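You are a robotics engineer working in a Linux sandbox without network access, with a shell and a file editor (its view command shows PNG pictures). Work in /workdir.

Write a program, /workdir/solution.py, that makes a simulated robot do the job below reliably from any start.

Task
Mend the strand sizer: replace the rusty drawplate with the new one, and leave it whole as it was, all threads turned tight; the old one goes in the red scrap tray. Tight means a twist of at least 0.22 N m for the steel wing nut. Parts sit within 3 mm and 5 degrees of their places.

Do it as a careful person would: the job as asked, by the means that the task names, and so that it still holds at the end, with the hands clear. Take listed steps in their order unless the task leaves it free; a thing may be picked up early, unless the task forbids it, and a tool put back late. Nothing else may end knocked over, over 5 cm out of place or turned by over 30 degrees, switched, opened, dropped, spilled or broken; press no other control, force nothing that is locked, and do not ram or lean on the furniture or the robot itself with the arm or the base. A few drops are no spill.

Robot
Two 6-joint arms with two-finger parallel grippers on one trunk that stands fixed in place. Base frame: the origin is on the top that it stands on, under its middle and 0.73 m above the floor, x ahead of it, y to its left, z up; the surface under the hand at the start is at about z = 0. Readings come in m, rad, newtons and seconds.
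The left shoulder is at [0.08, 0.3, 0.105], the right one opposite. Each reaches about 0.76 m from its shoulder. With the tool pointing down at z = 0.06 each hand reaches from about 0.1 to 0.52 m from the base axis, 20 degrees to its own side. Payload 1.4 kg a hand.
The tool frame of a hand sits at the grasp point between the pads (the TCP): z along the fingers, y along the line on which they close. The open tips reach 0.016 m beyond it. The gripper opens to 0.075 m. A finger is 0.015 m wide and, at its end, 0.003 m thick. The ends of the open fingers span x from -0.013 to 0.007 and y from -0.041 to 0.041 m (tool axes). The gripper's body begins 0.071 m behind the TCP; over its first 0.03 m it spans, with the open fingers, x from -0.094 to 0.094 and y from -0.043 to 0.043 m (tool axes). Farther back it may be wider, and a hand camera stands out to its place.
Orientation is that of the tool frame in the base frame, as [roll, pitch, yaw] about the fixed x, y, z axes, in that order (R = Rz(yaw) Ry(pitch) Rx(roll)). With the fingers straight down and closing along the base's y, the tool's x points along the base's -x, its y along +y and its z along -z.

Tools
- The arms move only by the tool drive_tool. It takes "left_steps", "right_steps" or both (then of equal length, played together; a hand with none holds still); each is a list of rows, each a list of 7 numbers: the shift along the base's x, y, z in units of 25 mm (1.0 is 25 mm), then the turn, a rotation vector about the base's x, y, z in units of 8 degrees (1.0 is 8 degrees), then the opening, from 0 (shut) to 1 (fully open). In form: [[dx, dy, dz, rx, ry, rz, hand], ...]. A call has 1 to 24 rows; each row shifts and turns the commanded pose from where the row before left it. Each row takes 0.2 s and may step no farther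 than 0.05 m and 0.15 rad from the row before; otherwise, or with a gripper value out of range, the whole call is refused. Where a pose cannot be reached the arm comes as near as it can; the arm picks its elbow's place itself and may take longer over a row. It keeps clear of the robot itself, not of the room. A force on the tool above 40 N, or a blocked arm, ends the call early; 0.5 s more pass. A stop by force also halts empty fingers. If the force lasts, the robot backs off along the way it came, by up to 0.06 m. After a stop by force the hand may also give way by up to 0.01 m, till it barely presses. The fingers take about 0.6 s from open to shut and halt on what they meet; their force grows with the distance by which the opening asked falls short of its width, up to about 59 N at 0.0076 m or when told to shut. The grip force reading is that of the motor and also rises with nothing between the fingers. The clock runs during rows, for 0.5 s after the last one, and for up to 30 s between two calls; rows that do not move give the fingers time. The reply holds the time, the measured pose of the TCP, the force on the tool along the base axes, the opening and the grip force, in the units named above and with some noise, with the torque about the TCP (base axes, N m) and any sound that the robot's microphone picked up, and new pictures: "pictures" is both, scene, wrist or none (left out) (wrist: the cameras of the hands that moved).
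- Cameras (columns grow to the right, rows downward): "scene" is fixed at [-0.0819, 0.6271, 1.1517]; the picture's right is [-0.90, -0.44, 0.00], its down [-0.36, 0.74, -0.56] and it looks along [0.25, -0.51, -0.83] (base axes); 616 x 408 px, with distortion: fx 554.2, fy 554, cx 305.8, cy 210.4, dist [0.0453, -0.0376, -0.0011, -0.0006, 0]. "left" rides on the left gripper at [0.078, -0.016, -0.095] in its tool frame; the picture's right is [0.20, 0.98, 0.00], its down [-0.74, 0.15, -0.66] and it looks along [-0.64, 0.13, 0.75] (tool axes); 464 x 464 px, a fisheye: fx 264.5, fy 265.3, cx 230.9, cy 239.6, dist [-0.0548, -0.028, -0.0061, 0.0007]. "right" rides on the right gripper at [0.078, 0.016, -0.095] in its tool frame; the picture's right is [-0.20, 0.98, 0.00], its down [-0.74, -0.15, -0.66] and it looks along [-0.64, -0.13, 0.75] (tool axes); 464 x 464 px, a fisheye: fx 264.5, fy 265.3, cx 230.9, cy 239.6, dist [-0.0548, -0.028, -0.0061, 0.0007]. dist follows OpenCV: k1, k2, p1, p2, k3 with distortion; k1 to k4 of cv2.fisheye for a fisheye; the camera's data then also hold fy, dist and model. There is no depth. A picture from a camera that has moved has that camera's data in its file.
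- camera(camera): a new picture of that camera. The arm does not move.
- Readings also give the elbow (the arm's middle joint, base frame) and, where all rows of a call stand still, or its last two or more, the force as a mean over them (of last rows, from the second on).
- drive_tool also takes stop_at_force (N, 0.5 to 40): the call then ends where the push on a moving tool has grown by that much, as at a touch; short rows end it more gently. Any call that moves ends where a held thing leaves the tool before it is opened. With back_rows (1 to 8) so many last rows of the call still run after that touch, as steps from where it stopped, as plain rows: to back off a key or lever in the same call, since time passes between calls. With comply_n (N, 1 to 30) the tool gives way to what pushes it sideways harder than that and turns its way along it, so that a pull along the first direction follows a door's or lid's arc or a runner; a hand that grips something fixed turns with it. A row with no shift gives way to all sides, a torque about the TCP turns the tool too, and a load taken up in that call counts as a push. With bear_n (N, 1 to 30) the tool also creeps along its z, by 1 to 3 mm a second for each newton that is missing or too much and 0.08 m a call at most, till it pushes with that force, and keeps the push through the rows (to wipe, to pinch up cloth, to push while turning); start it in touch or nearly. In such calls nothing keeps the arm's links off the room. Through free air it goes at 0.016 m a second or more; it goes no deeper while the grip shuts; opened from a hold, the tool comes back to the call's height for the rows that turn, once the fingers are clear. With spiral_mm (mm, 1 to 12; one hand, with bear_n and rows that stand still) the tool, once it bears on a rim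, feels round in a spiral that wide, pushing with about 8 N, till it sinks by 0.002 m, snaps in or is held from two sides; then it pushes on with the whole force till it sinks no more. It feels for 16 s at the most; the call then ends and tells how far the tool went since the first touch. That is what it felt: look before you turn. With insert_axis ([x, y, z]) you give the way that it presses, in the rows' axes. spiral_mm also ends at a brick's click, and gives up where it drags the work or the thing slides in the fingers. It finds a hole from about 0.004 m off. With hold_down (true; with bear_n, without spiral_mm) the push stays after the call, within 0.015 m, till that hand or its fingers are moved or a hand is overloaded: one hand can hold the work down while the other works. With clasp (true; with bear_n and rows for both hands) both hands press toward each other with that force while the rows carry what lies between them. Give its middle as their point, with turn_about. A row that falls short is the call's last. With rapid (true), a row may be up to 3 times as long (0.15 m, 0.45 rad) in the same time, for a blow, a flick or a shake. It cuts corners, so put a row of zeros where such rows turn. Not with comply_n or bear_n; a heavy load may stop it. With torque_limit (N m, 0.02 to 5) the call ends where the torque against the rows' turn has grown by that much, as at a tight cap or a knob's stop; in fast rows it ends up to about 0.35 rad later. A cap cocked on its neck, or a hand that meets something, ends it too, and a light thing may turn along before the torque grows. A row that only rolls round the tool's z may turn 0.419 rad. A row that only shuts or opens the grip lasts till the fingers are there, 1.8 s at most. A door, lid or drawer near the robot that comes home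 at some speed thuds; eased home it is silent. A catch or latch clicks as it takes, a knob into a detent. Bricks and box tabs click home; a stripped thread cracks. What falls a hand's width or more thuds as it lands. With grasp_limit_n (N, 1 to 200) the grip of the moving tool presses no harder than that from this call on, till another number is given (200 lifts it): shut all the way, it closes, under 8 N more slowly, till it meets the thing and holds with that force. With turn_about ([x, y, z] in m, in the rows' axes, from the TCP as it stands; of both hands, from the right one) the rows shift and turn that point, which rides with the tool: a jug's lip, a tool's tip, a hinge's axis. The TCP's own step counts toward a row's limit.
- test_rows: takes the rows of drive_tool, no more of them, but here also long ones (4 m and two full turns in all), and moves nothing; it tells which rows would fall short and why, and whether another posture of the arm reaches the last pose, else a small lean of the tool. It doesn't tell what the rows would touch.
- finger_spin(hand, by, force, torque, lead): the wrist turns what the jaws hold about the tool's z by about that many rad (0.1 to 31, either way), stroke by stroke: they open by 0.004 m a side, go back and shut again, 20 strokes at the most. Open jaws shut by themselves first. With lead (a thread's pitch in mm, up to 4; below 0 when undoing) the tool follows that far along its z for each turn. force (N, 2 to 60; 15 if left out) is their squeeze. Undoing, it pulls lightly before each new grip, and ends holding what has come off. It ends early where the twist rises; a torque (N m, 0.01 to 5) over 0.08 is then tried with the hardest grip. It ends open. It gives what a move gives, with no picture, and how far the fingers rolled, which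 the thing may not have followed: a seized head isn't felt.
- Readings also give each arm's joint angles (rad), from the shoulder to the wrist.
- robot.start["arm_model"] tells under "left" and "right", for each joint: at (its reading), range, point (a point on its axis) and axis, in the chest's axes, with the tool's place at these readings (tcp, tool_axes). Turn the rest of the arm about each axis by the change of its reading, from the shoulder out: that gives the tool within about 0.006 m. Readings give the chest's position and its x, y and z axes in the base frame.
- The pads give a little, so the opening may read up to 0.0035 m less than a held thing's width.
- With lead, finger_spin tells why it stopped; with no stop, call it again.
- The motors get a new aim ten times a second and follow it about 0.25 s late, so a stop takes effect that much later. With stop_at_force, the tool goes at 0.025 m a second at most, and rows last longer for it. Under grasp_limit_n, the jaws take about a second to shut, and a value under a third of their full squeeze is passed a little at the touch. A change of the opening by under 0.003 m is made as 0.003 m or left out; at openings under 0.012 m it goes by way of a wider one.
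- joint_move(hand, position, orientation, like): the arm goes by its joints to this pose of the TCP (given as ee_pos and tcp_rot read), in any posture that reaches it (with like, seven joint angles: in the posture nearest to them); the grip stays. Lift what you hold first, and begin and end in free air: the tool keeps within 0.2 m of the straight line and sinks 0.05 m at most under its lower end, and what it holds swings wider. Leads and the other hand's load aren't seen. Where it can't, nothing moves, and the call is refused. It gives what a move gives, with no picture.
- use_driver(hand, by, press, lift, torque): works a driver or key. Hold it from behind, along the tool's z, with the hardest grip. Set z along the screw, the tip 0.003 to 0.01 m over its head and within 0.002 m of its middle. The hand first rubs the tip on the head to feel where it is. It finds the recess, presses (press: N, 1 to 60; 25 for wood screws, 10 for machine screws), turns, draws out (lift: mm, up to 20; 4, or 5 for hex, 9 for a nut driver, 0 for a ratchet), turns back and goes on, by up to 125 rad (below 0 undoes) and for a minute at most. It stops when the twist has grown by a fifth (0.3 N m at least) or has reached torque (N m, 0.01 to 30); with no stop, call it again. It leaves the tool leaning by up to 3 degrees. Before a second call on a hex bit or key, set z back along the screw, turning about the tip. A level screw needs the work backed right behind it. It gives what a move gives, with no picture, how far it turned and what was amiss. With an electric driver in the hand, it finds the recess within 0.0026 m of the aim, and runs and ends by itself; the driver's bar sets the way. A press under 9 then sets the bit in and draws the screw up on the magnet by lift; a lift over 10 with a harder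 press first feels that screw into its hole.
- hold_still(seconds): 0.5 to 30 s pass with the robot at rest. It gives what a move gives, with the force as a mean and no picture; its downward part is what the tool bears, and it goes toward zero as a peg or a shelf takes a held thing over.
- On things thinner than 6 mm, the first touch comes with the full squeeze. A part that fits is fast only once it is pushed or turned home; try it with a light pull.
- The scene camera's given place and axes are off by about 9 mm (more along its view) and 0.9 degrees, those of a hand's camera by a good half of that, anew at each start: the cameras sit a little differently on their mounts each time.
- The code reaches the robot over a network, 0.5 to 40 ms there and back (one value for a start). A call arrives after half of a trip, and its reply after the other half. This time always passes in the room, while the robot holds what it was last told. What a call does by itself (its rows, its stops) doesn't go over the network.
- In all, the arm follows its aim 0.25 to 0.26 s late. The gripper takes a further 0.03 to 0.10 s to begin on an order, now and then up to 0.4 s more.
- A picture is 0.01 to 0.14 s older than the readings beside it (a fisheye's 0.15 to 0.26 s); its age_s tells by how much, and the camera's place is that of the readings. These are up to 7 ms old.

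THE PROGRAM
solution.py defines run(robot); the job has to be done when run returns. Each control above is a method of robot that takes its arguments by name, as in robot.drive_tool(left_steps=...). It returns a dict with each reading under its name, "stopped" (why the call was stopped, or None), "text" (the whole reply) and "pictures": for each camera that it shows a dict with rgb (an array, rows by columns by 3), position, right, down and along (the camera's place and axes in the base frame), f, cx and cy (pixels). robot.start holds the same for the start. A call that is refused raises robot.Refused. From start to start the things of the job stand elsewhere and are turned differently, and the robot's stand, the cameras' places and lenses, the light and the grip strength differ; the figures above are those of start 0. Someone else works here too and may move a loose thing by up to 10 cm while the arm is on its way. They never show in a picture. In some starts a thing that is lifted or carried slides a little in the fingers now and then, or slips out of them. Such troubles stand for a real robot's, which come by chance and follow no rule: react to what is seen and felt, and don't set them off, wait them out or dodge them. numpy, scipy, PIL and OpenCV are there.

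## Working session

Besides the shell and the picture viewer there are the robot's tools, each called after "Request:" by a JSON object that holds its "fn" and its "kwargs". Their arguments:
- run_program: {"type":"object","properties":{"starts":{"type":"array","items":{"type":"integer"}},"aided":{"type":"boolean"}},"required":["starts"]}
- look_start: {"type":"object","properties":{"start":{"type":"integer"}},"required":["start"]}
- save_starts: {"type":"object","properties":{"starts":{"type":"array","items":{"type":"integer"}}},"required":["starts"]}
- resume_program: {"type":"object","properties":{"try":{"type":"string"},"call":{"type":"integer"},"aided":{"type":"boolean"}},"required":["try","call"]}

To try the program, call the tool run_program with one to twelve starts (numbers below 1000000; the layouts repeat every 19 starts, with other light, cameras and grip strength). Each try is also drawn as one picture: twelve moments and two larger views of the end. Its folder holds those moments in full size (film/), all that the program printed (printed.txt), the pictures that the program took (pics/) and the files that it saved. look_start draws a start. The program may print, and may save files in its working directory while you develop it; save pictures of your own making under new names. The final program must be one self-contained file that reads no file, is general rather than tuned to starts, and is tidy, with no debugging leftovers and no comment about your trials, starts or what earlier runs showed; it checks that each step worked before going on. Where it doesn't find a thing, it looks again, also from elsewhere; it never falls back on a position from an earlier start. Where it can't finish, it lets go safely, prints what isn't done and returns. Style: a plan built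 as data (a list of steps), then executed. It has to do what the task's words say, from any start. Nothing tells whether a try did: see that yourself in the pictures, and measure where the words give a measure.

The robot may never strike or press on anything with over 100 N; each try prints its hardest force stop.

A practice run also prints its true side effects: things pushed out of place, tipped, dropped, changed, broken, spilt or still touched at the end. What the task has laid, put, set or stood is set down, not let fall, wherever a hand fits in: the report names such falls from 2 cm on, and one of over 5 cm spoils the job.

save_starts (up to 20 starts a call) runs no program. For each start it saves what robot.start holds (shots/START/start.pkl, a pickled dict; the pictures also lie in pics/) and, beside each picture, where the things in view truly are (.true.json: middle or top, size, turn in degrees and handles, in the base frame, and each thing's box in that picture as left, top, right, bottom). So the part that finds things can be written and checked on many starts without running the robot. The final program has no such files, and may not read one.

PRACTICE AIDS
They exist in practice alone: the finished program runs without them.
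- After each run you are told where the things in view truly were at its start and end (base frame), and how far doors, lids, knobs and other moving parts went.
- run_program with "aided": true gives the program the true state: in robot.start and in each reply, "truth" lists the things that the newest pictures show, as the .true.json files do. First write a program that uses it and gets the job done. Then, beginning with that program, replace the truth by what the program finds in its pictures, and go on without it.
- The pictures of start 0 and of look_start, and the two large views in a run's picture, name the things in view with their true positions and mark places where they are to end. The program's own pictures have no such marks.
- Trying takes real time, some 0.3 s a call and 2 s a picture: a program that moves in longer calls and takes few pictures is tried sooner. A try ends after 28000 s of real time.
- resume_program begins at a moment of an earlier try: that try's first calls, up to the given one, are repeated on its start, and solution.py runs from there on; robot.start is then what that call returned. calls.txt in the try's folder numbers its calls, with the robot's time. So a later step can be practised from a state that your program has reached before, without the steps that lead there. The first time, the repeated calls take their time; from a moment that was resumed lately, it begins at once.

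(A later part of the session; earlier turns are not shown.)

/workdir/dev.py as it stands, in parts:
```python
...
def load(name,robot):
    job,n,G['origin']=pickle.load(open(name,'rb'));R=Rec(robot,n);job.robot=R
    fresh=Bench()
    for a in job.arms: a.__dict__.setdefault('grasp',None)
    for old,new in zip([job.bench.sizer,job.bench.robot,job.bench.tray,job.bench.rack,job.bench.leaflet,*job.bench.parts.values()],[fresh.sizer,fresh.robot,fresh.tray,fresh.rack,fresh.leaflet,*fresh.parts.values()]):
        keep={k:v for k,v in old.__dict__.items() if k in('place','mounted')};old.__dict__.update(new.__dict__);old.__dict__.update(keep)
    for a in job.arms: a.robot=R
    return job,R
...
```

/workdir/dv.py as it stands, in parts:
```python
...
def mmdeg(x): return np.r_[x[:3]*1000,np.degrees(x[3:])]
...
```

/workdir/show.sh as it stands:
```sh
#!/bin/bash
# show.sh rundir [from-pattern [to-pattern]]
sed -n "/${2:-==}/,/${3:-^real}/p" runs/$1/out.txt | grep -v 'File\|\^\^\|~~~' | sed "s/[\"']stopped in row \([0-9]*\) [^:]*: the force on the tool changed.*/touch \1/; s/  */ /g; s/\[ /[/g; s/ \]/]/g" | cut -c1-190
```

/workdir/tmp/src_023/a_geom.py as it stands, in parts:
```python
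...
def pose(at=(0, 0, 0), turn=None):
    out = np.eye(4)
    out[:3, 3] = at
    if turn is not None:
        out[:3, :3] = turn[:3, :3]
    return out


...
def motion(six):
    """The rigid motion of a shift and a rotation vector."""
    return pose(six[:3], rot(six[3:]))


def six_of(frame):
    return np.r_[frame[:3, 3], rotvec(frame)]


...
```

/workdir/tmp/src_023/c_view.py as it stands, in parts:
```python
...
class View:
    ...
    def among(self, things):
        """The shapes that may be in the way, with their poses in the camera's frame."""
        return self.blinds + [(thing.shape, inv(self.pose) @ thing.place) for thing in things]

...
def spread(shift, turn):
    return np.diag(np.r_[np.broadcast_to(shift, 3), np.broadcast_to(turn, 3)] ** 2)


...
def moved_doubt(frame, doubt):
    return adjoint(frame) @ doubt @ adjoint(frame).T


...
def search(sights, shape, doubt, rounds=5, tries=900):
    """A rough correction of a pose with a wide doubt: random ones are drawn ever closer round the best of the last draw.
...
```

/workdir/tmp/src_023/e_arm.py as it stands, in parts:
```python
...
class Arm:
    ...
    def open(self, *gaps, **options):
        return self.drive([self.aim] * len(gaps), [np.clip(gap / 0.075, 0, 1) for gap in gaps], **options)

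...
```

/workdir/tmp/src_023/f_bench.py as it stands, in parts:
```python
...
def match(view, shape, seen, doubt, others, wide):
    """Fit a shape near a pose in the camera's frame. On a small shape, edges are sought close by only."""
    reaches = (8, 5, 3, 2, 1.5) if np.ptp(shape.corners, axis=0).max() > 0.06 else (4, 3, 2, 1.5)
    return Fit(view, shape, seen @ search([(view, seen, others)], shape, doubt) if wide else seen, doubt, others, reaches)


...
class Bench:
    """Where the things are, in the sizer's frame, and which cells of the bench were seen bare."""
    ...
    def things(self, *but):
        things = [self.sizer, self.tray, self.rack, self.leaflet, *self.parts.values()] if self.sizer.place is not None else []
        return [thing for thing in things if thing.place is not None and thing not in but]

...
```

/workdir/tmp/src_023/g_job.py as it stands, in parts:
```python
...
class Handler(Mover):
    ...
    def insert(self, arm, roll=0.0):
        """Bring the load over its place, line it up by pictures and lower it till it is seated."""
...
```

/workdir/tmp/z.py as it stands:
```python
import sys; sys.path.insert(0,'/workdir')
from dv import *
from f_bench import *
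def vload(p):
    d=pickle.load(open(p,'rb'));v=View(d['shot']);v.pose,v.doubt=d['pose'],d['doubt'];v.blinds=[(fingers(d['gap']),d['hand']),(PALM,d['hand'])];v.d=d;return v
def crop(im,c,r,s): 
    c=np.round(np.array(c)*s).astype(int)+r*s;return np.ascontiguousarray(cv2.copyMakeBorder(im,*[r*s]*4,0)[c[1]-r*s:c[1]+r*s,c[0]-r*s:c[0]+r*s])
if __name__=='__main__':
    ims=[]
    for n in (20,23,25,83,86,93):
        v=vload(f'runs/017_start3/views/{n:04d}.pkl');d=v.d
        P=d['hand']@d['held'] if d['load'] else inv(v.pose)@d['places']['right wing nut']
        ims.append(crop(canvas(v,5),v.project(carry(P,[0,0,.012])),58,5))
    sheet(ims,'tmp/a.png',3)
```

View /workdir/tmp/a.png

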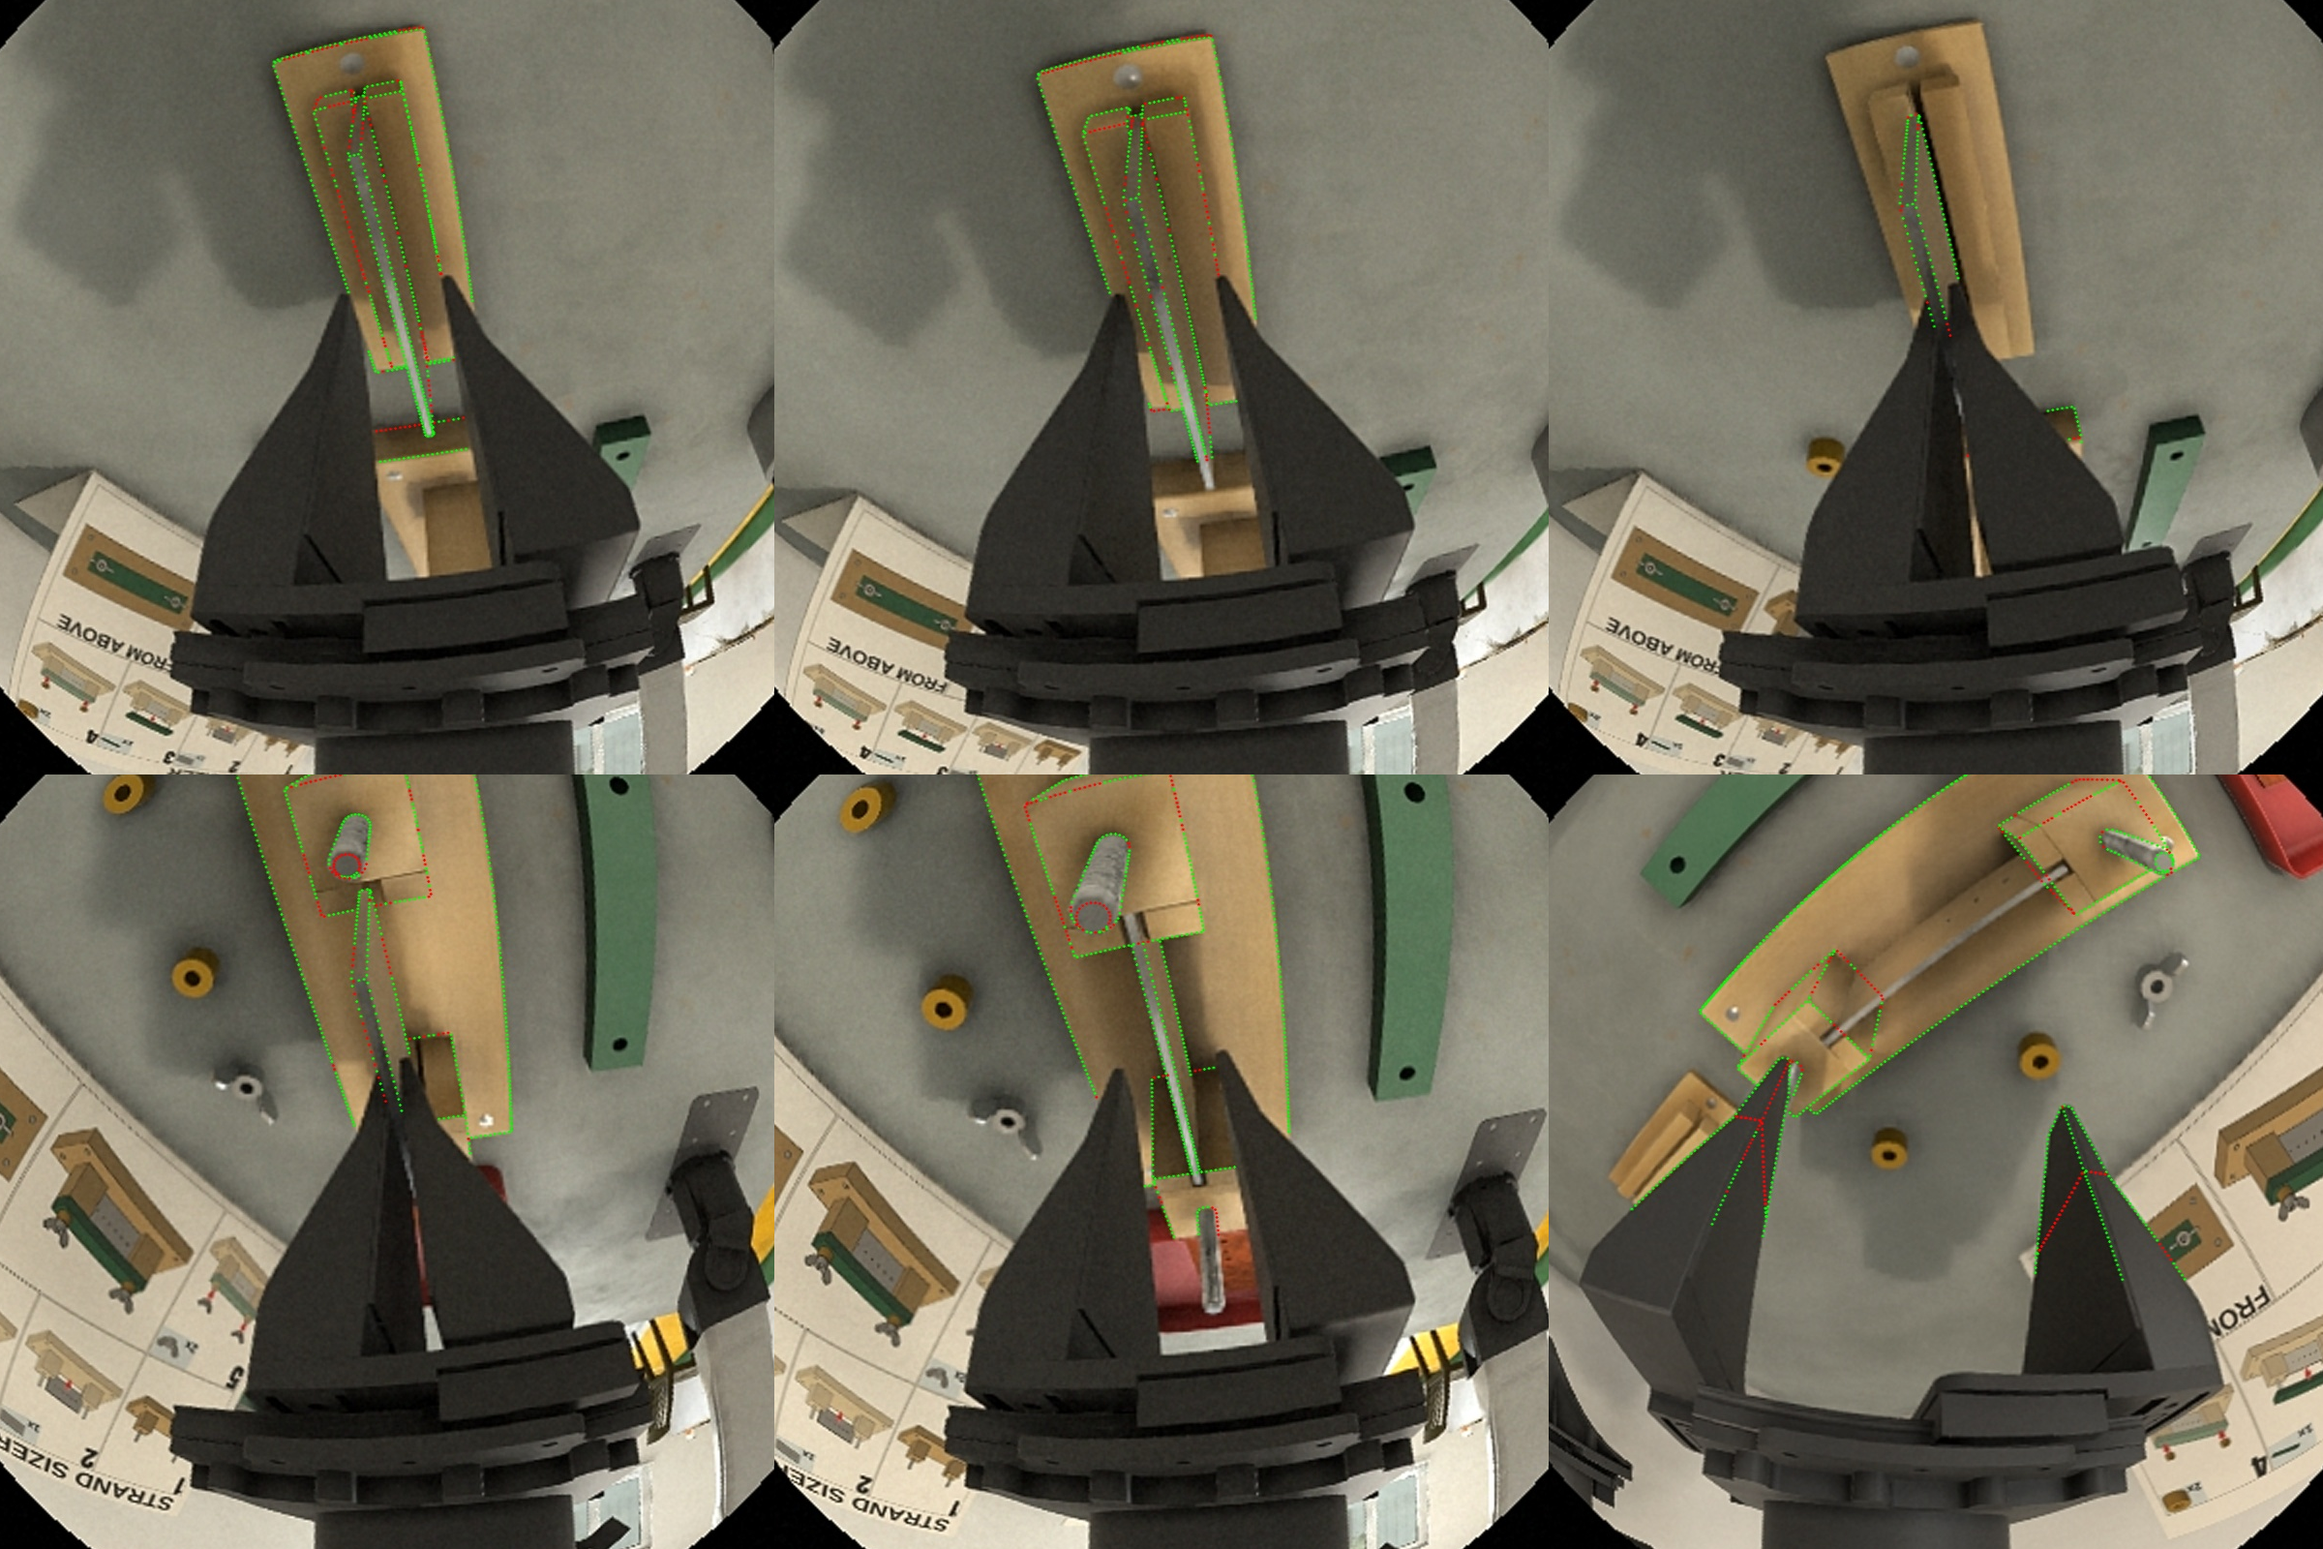

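```bash
cd /workdir && export OMP_NUM_THREADS=1 OPENBLAS_NUM_THREADS=1 && cat > tmp/feel.py <<'E'
import sys,glob,re; sys.path.insert(0,'/workdir/tmp')
from z import *
from f_bench import *
def bench_of(v):
    b=Bench()
    for t in [b.sizer,b.tray,b.rack,b.leaflet,*b.parts.values()]: t.place=v.d['places'].get(t.name)
    for p in b.parts.values(): p.mounted=v.d['mounted'][p.name]
    return b
def looks(run,name):
    """(view number, change) of all looks with this load"""
    L=open(f'runs/{run}/out.txt').read().split('\n')
    for a,b in zip(L,L[1:]):
        if a.startswith('  look') and 'felt' in b:
            n=int(a.split()[1]);d=pickle.load(open(f'runs/{run}/views/{n:04d}.pkl','rb'))
            if d['load']==name:
                c=np.array(re.search(r'change \[([^\]]*)\]',b).group(1).split(),float)
                yield n,motion(np.r_[c[:3]/1000,np.radians(c[3:])]),b.split()[1]
if __name__=='__main__':
  name=sys.argv[1]
  for run in sorted(glob.glob('runs/02[13]_*')):
    run=run[5:]
    for n,change,felt in list(looks(run,name))[:1]:
        v=vload(f'runs/{run}/views/{n:04d}.pkl');b=bench_of(v);part=b.parts[name];held=v.d['held']@inv(change);seen=v.d['hand']@held
        out=f'{run} {n} {felt:5}'
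        for slid,(along,down,swing) in enumerate([(0.7,0.25,0.7),(1.5,4,6)]):
            doubt=spread(np.array([along,0.4,down])*MM,np.array([0.5,swing,4 if part.round else 0.7])*DEG);doubt=moved_doubt(pose(turn=inv(held)),doubt)
            f=match(v,part.shape,seen,doubt,v.among(b.things()),slid)
            out+=f' | {f.match:.2f} {f.firm:.2f} {mmdeg(six_of(inv(seen)@f.place)).round(1)}'
        print(out)
E
timeout 300 python3 tmp/feel.py 'new plate'; timeout 200 python3 tmp/feel.py 'rusty plate'
```

```text
021_start38 256 True  | 0.93 0.59 [-0.5  0.1 -0.  -0.1  0.2 -0. ] | 0.94 0.71 [ 0.   0.1 -5.5 -1.8  0.8 -0.2]
021_start39 257 True  | 0.81 0.47 [ 0.5  0.2  0.  -0.1 -0.1  0.3] | 0.69 0.32 [ 0.9  0.5 -0.4 -0.7  0.1 -0.1]
021_start40 265 True  | 0.77 0.55 [-0.2  0.1  0.  -0.1  0.4  0. ] | 0.84 0.56 [ 0.1 -1.9 -3.1 -2.6  0.8 -0.3]
021_start42 259 True  | 0.79 0.16 [-0.   0.2  0.  -0.2  0.2  0.3] | 0.95 0.89 [ 0.2  1.2 -3.  -0.7  0.7  0.3]
021_start43 258 1     | 0.56 0.62 [-0.1 -0.1 -0.   0.  -0.2  0.3] | 0.80 0.57 [-0.5 -2.1 -4.  -2.6  1.4 -0.5]
021_start45 268 True  | 0.72 0.41 [ 0.3  0.2  0.  -0.2 -0.   0.1] | 0.89 0.78 [ 0.5  0.3 -1.5 -0.4 -0.2 -0.1]
021_start46 257 True  | 0.72 0.43 [ 0.4 -0.1  0.   0.  -0.   0. ] | 0.96 0.89 [ 1.   0.1 -5.9 -0.7  0.3 -0.2]
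021_start47 252 True  | 0.85 0.60 [-0.3 -0.1 -0.   0.   0.4 -0. ] | 0.93 0.75 [-0.1 -1.  -2.4 -1.4  1.  -0.3]
021_start51 244 1     | 0.38 0.41 [ 0.2  0.1  0.  -0.1  0.2  0.3] | 0.86 0.65 [ 0.1 -0.8  8.1 -3.4  1.4 -0.3]
021_start53 250 True  | 0.73 0.56 [ 0.3  0.3  0.  -0.5  0.6  0. ] | 0.71 0.26 [ 0.4 -0.8 -0.1 -1.6  0.9 -0.3]
023_start76 257 True  | 0.85 0.59 [-0.4  0.  -0.  -0.1  0.3 -0.2] | 0.86 0.68 [-0.3  0.1 -3.7 -0.8  0.9 -0.3]
023_start77 284 True  | 0.91 0.85 [-0.2 -0.1 -0.   0.   0.3 -0.1] | 0.95 0.84 [ 0.1 -0.1 -3.9 -0.8  0.8 -0.3]
023_start80 283 1     | 0.56 0.20 [-0.   0.  -0.   0.  -0.4 -0.5] | 0.92 0.73 [ 0.4  1.2 -3.3  0.3 -0.5 -0.6]
023_start83 303 True  | 0.92 0.66 [ 0.3  0.1  0.  -0.2 -0.   0.1] | 0.88 0.59 [ 0.6 -0.3 -1.9 -0.8  0.2 -0. ]
023_start85 485 1     | 0.74 0.28 [-0.3  0.1  0.  -0.1  0.  -0.3] | 0.89 0.73 [-0.3  1.3 -2.  -0.9  0.3 -0.3]
023_start87 261 1     | 0.51 0.16 [ 0.3  0.1  0.  -0.  -0.3  0.1] | 0.94 0.83 [ 0.8  0.6 -5.2 -1.7 -0.4 -0.1]
021_start38 231 True  | 0.96 0.81 [-0.4 -0.1 -0.   0.  -0.4  0.3] | 0.97 0.87 [-0.1 -0.7 -4.   0.2 -0.1  0.2]
021_start39 231 True  | 0.95 0.91 [ 0.2 -0.5  0.1  0.3 -0.3 -0. ] | 0.92 0.74 [ 0.3 -1.7 -0.3 -0.5 -0.4 -0.2]
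021_start40 239 True  | 0.97 0.84 [ 0.4 -0.2  0.   0.1 -0.2 -0.2] | 0.99 0.95 [ 0.6 -1.1 -1.2 -0.6 -0.2 -0.3]
021_start42 233 True  | 0.95 0.85 [ 0.2 -0.2  0.   0.1 -0.  -0. ] | 0.95 0.84 [ 0.3 -0.8  0.4 -0.5 -0.1 -0.1]
021_start43 232 True  | 0.96 0.90 [ 0.5 -0.   0.   0.  -0.2 -0.3] | 0.98 0.89 [ 0.8 -0.5 -0.4 -0.3 -0.3 -0.3]
021_start45 240 True  | 0.98 0.93 [-0.2 -0.3  0.   0.2 -0.4  0.1] | 0.97 0.91 [ 0.3 -2.3 -3.6  0.1 -0.2 -0. ]
021_start46 231 True  | 0.90 0.84 [ 0.2 -0.2  0.   0.  -0.3  0.4] | 0.92 0.57 [ 0.4 -1.   1.2 -1.1 -0.5  0.5]
021_start47 227 True  | 0.78 0.00 [ 0.  -0.  -0.  -0.  -0.3  0.1] | 0.98 0.89 [ 0.3 -2.4 -2.3 -0.5 -0.1  0. ]
021_start49 223 True  | 0.70 0.16 [ 0.4  0.4  0.  -0.2 -0.  -0.1] | 0.94 0.88 [ 0.8  1.6  0.6  0.4 -0.4 -0.2]
021_start51 221 True  | 0.67 0.76 [ 0.4 -0.3  0.   0.1  0.1  0.5] | 0.91 0.81 [ 1.   0.5 -0.2  1.  -0.4  0.6]
021_start53 225 True  | 0.63 0.00 [ 0.1 -0.2  0.   0.1 -0.3  0.2] | 0.88 0.80 [ 0.3 -2.6 -1.  -0.3 -0.3  0.1]
023_start76 232 1     | 0.83 0.10 [ 0.  -0.  -0.   0.1 -0.  -0.2] | 0.97 0.93 [ 0.3 -1.9 -2.3  0.4  0.1 -0.1]
023_start77 259 True  | 0.98 0.93 [ 0.  -0.2  0.   0.  -0.1  0. ] | 0.99 0.95 [ 0.2 -1.4 -1.4 -0.5 -0.1 -0.1]
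023_start80 254 True  | 0.73 0.79 [ 0.3  0.   0.  -0.1  0.2 -0.5] | 0.96 0.90 [ 0.6 -0.2  3.3 -1.4 -0.5 -0.2]
023_start85 437 1     | 0.84 0.09 [ 0.4 -0.1  0.   0.1 -0.3 -0.2] | 0.97 0.91 [ 0.8 -1.9 -1.7 -0.5 -0.3 -0.2]
023_start87 234 True  | 0.99 0.93 [ 0.1  0.2  0.  -0.  -0.2  0. ] | 0.97 0.88 [ 0.3  0.8 -1.1  0.4 -0.1  0.1]
```

```bash
cd /workdir && ./show.sh 023_start80 '== 11' '^real' | grep -v '^ stroke\|^ grip\|tz' | head -110
```

```text
== 11 screw_on left wing nut call 494 t=741.3 real 1909
 choose #494 t=741.3 left wing nut left [0. 0. 19.5] w 19/40 makeshift 0.00 lean 0 roll 87
 go #496 t=747.8 tool [109.58 111.55 49.77] roll 87 lag [-0.6 0.7 -0.9] F [1.1 -0.59 0.4] Tz -0.01 gap 42.6
 look 498 left tool [110.06 109.59 49.9] located True jump [0.77 -1.96 0.61 -0.18 -0.2 0.02]
 follow #498 t=748.5 left wing nut True [109.79 108.95 1.73 -0. 0. 59.59]
 settle #498 t=748.5 miss 0.9 tool [110.06 109.59 49.9] roll 87 lag [-0.9 0.7 -1.4] F [-0.8 -0.51 0.5] Tz 0.05 gap 39.6
 look 500 left tool [110.95 108.47 25.17] located True jump [0.51 0.15 0.34 -0.01 -0.09 -0.03]
 follow #500 t=750.6 left wing nut True [109.79 108.35 1.71 -0. -0. 59.44]
 settle #501 t=751.9 miss 1.0 tool [110.6 108.22 21.09] roll 88 lag [0.9 -0.3 0.2] F [-0. 0.3 0.9] Tz -0.00 gap 39.6
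 look 504 left tool [109.57 108.71 44.91] located True jump [0.6 -0.34 -0.54 -0.03 -0.09 0.02]
 felt True held [0.27 0.68 19.06] change [-0.01 -0.02 -0. -0.01 0.02 0.13] at [108.89 108.91 25.85 0.07 0.06 59.59]
 truth [(' wing nut', 109, 110, 36, -120.0, 2)]
 lift #504 t=754.6 tool [109.57 108.71 44.91] roll 88 lag [-0.5 0.4 -1.3] F [0.1 -0.1 -0.5] Tz 0.02 gap 17.8
 go #506 t=758.1 tool [0.38 74.4 153.05] roll 90 lag [0.1 0.8 -1.] F [1.8 -0.39 0.7] Tz 0.00 gap 17.8
 look 507 left tool [0.83 73.76 154.07] located True jump [0.45 -0.63 1.01 -0.18 -0.23 0.02]
 felt True held [0.42 0.54 19.08] change [-0.15 -0.14 -0.02 0.05 -0.08 -0.25] at [0.13 73.83 134.98 0. 0.35 45.47]
 truth [(' wing nut', 0, 74, 145, -134.0, 2)]
 settle #508 t=759.9 miss 0.9 tool [0.2 73.92 151.81] roll 90 lag [-0.2 0.8 -0.2] F [1.11 -1.39 1.2] Tz -0.02 gap 17.8
 look 509 left tool [-0.6 74.12 151.28] located True jump [-0.8 0.21 -0.53 0.11 0.14 -0.03]
 felt True held [0.53 0.55 19.09] change [-0.12 0.01 -0.01 -0.05 -0.03 -0.35] at [-1.45 74.15 132.2 0.13 0.4 45.21]
 truth [(' wing nut', 0, 74, 142, -134.0, 2)]
 settle #511 t=761.8 miss 0.5 tool [0.5 73.67 147.79] roll 90 lag [-1. 0. -0.6] F [1.2 -0.29 0.1] Tz 0.01 gap 17.8
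 ! 512 [touch 5
 lower #512 t=763.3 above 4.8 tool [0.31 73.7 144.86] roll 90 lag [0. 0. 0.] F [-1.71 0.99 -1.2] Tz 0.00 gap 17.8
Trouble: the left wing nut did not go in
 go #514 t=765.0 tool [1.46 73.18 152.76] roll 90 lag [1. -0.3 -1.3] F [0. -0.2 -0.2] Tz 0.00 gap 17.8
 look 515 left tool [1.53 72.76 153.29] located True jump [0.06 -0.41 0.53 -0.09 -0.1 -0.02]
 felt True held [0.55 0.43 19.11] change [-0.01 -0.11 -0.01 0.05 0.03 0.91] at [0.9 72.68 134.18 -0.04 0.06 46.39]
 truth [(' wing nut', 3, 74, 144, -134.0, 1)]
 settle #516 t=766.5 miss 0.4 tool [0.84 74.13 150.85] roll 90 lag [1.2 -0.3 -1.5] F [1.41 -0.89 -0.1] Tz 0.00 gap 17.8
 look 517 left tool [0.23 74.3 150.41] located True jump [-0.6 0.18 -0.44 0.08 0.12 -0.05]
 felt True held [0.54 0.35 19.12] change [0. -0.08 -0.01 0.03 0.03 -0.18] at [-0.4 74.22 131.29 0.21 0.23 46.28]
 truth [(' wing nut', 1, 75, 142, -134.0, 1)]
 settle #518 t=767.9 miss 0.5 tool [0.84 74.34 148.2] roll 90 lag [1.5 -0.1 -1.4] F [1.81 -1.89 0.6] Tz -0.01 gap 17.8
 lower #520 t=769.9 above -2.3 tool [-0.98 74.03 137.85] roll 90 lag [-0.2 -0.5 -0.8] F [-0.8 0.09 -1.9] Tz -0.00 gap 17.8
 ! 521 [touch 4
 lower #521 t=771.2 above 1.1 tool [-0.87 74.16 137.73] roll 90 lag [0. 0. 0.] F [-0.7 -0.31 -1.2] Tz -0.06 gap 17.8
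 ! 559 ['stopped in row 4 (left hand): the torque grew by the amount asked; the commanded pose is now th']
 tighten #563 t=853.3 tool [-1.42 73.3 129.83] roll 34 lag [-1.4 -1.1 0.] F [-1.13 3.49 -0.3] Tz 0.55 gap 17.2
 look 567 left tool [-2.45 72.05 155.82] located True jump [-0.46 -0.4 -2.04 0.24 0.11 0.02]
 truth [(' wing nut', 0, 74, 122, -171.0, 0)]
 follow_nut #567 t=856.0 left wing nut True [0. 74. 109.84 0. -0. 9.9]
== 12 screw_on right wing nut call 567 t=856.0 real 2197
 choose #567 t=856.0 right wing nut right [0. 0. 19.5] w 19/40 makeshift 0.00 lean 0 roll -1
 go #569 t=861.0 tool [-26.75 324.36 166.33] roll 2 lag [-0. -0.6 0.3] F [0.8 -0.59 -0.9] Tz 0.03 gap 64.4
 go #571 t=864.7 tool [-77.59 -164.47 49.77] roll -1 lag [-1. -1. 1.3] F [-1. 0.19 1.1] Tz 0.04 gap 42.9
 look 573 right tool [-77.19 -165.12 48.85] located False jump [0. 0. 0. 0. 0. 0.]
 follow #573 t=865.4 right wing nut True [-75.23 -162.52 0.38 0. -0. 45.33]
 settle #574 t=866.5 miss 0.6 tool [-75.19 -162.93 48.67] roll -1 lag [-0.6 -2.1 0.2] F [-0.8 -0.41 0.2] Tz 0.00 gap 39.9
 ! 575 [touch 3
Trouble: the right arm was stopped: stopped in row 3 (right hand): the force on the tool changed by as much as was asked; the commanded pose now lies on the row's line, as far along as the t
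 choose #577 t=871.0 right wing nut left [0. 0. 19.5] w 19/40 makeshift 0.00 lean 0 roll -63
 go #579 t=875.0 tool [-15.55 -342.83 163.34] roll -1 lag [0.8 1.1 -1.6] F [-0.1 -0.2 0.9] Tz 0.03 gap 59.7
 go #581 t=881.8 tool [-75.09 -163.11 50.26] roll -61 lag [0.2 -0.7 1.5] F [-1.53 3.59 -1.9] Tz -0.02 gap 64.4
 look 583 left tool [-75.33 -161.15 47.56] located True jump [-0.13 0.71 -0.82 0.2 0.07 0.03]
 follow #583 t=882.7 right wing nut True [-76.12 -162.37 0.5 0. 0. 45.77]
 settle #584 t=883.9 miss 1.5 tool [-75.86 -163.17 49.64] roll -61 lag [0.4 -0.3 0.3] F [1.02 -2.49 0.5] Tz 0.01 gap 40.3
 look 586 left tool [-75.52 -162.45 23.79] located True jump [0.05 -0.1 -0.05 0.01 -0.02 -0.01]
 follow #586 t=885.7 right wing nut True [-76.27 -162.38 0.6 0. 0. 44.89]
 settle #591 t=889.8 miss 1.5 tool [-77.35 -162.61 20.07] roll -62 lag [-0.5 -0. -0.5] F [1.21 -1.59 -0.2] Tz 0.04 gap 40.3
 look 594 left tool [-75.63 -162.9 46.08] located True jump [0.79 0.25 -0.26 0.06 -0.08 0.04]
 felt 1 held [-0. -0.02 19.31] change [-0.72 0.45 0.69 -0.5 -2.83 -0.3] at [-75.53 -163.11 26.77 0.13 -2.82 45.32]
 truth [(' wing nut', -76, -164, 37, -136.0, 1)]
 lift #594 t=893.1 tool [-75.63 -162.9 46.08] roll -62 lag [0.4 -0.5 -0.3] F [0.2 0.5 -0.6] Tz -0.00 gap 17.8
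 go #597 t=903.4 tool [-0.04 -75.22 154.82] roll 92 lag [-0.7 -0.8 0.3] F [2.12 -2.18 0.9] Tz 0.00 gap 17.8
 look 598 left tool [-1.01 -75.82 154.84] located True jump [-0.97 -0.6 0.02 -0.04 -0.04 -0.55]
 felt True held [-0.07 0. 19.29] change [-0.07 -0.02 0.02 -0.02 0.04 -1.35] at [0.01 -77.46 135.65 -1.69 -8.26 -149.83]
 truth [(' wing nut', 1, -76, 146, 31.0, 6)]
 settle #603 t=907.5 miss 1.7 tool [-0.69 -74.39 149.95] roll 92 lag [0.1 -0.6 -0.3] F [1.12 -2.09 0.6] Tz 0.02 gap 17.8
 look 604 left tool [-0.59 -74.22 150.06] located True jump [0.09 0.17 0.11 0.02 0.04 0.3]
 felt True held [-0.09 -0.05 19.29] change [-0.03 0.05 0. -0.03 0.02 -0.66] at [1.2 -75.17 130.88 1.85 -6.25 -149.27]
 truth [(' wing nut', 2, -74, 142, 32.0, 6)]
 settle #609 t=911.6 miss 1.6 tool [-0.36 -75.29 147.74] roll 93 lag [-0. -1. 1.2] F [-0.91 1.59 -0.8] Tz 0.01 gap 17.8
 ! 610 [touch 5
 lower #610 t=913.2 above 3.5 tool [-1.63 -74.87 143.72] roll 94 lag [0. 0. 0.] F [-0.81 1.49 0.] Tz 0.03 gap 17.8
Trouble: the right wing nut did not go in
 go #612 t=914.9 tool [0.92 -74.39 153.62] roll 90 lag [-0.2 -0.3 -0.7] F [-2.32 2.48 -2.] Tz -0.00 gap 17.8
 look 613 left tool [0.73 -74.68 153.93] located True jump [-0.19 -0.29 0.31 -0.05 0.01 0.19]
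 felt True held [-0.12 -0.04 19.28] change [-0.03 -0.02 0.01 0.04 0.07 0.11] at [1.78 -76.06 134.73 -1.39 -7.24 -150.72]
 truth [(' wing nut', 2, -75, 146, 30.0, 5)]
 settle #615 t=916.9 miss 0.9 tool [-1.51 -74.04 151.74] roll 91 lag [-0.7 -0.1 -1.2] F [1.91 -1.49 -0.] Tz 0.04 gap 17.8
 look 616 left tool [-0.88 -73.52 151.79] located True jump [0.64 0.51 0.04 0.1 -0.11 0.09]
 felt True held [-0.12 -0.02 19.28] change [0. -0.02 0.01 0.06 -0.01 0.12] at [1.01 -74.48 132.62 2.31 -6.56 -150.62]
 truth [(' wing nut', 2, -73, 143, 30.0, 6)]
 settle #618 t=918.8 miss 0.3 tool [-0.77 -74.64 148.41] roll 91 lag [0. 0.5 -0.1] F [-0.11 0.7 0.3] Tz -0.02 gap 17.8
 ! 620 [touch 4
 lower #620 t=920.7 above 4.5 tool [-0.45 -75.44 144.76] roll 91 lag [0. 0. 0.] F [0.91 -1.39 -0.1] Tz 0.01 gap 17.8
Trouble: the right wing nut did not go in
 choose #621 t=921.6 clamp bar left [0. 0. 19.5] w 34/55 makeshift 0.00 lean 5 roll -38
 parking #621 t=921.6 clamp bar [-110. -0. 0. 0. 0. 0.]
 parking #621 t=921.6 right wing nut [-190. -90. 0. 0. 0. 90.]
 go #624 t=930.5 tool [-189.1 -88.69 49.85] roll -2 lag [0.9 0.3 0.7] F [0.41 -1.2 0.4] Tz -0.02 gap 17.8
 look 625 left tool [-189.38 -89.12 50.15] located True jump [-0.29 -0.43 0.3 -0.11 0.02 0.01]
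 felt True held [-0.11 -0.03 19.28] change [0.01 0.02 -0. 0.05 0.06 1.03] at [-189.15 -90.31 30.91 -1.07 -0.18 91.46]
 truth [(' wing nut', -189, -90, 40, -89.0, 3)]
 settle #626 t=931.8 miss 1.7 tool [-190.6 -88.29 32.89] roll -3 lag [0.3 0.9 -0.6] F [-0.2 -0.2 0.4] Tz 0.01 gap 17.8
 ! 628 [touch 4
 lower #628 t=934.0 above 3.3 tool [-189.95 -88.77 22.57] roll -3 lag [0. 0. 0.] F [0.5 0.2 0.1] Tz 0.01 gap 17.8
 release #631 t=937.0 tool [-189.67 -89.86 60.19] roll -3 lag [0.1 -1.1 -0.9] F [-0.18 -2.1 0.2] Tz 0.01 gap 39.9
 look 632 left tool [-190.81 -88.86 58.91] located True jump [-1.14 1. -1.28 0.27 0.29 0.02]
 truth [(' wing nut', -190, -90, 12, -90.0, 0)]
 follow #632 t=937.0 right wing nut True [-191.7 -88.97 3.24 0. -0. 89.82]
 choose #632 t=937.0 right wing nut right [0. 0. 19.5] w 19/40 makeshift 0.00 lean 0 roll 5
 go #634 t=943.9 tool [-26.04 324.1 164.21] roll -0 lag [1. -0.5 -1.] F [0.39 1. 1.5] Tz -0.02 gap 39.9
 go #636 t=949.0 tool [-191.48 -88.27 50.57] roll 5 lag [0.2 0.7 -1.1] F [0.3 0.1 0.8] Tz -0.01 gap 59.7
 look 638 right tool [-192.94 -88.9 49.64] located True jump [-1.36 -0.53 -1.04 -0.19 0.34 0.13]
 follow #638 t=950.0 right wing nut True [-191.37 -91.25 2.81 -0. 0. 89.22]
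 settle #639 t=951.2 miss 1.1 tool [-191.64 -90.37 50.74] roll 5 lag [-0.2 1.5 -1.5] F [0.38 2.5 -0.8] Tz -0.03 gap 39.9
 look 641 right tool [-190.99 -91.87 24.5] located True jump [-0.12 0.45 0.13 0.07 0. 0.04]
 follow #641 t=952.8 right wing nut True [-190.76 -91.92 2.58 -0. -0. 88.54]
```

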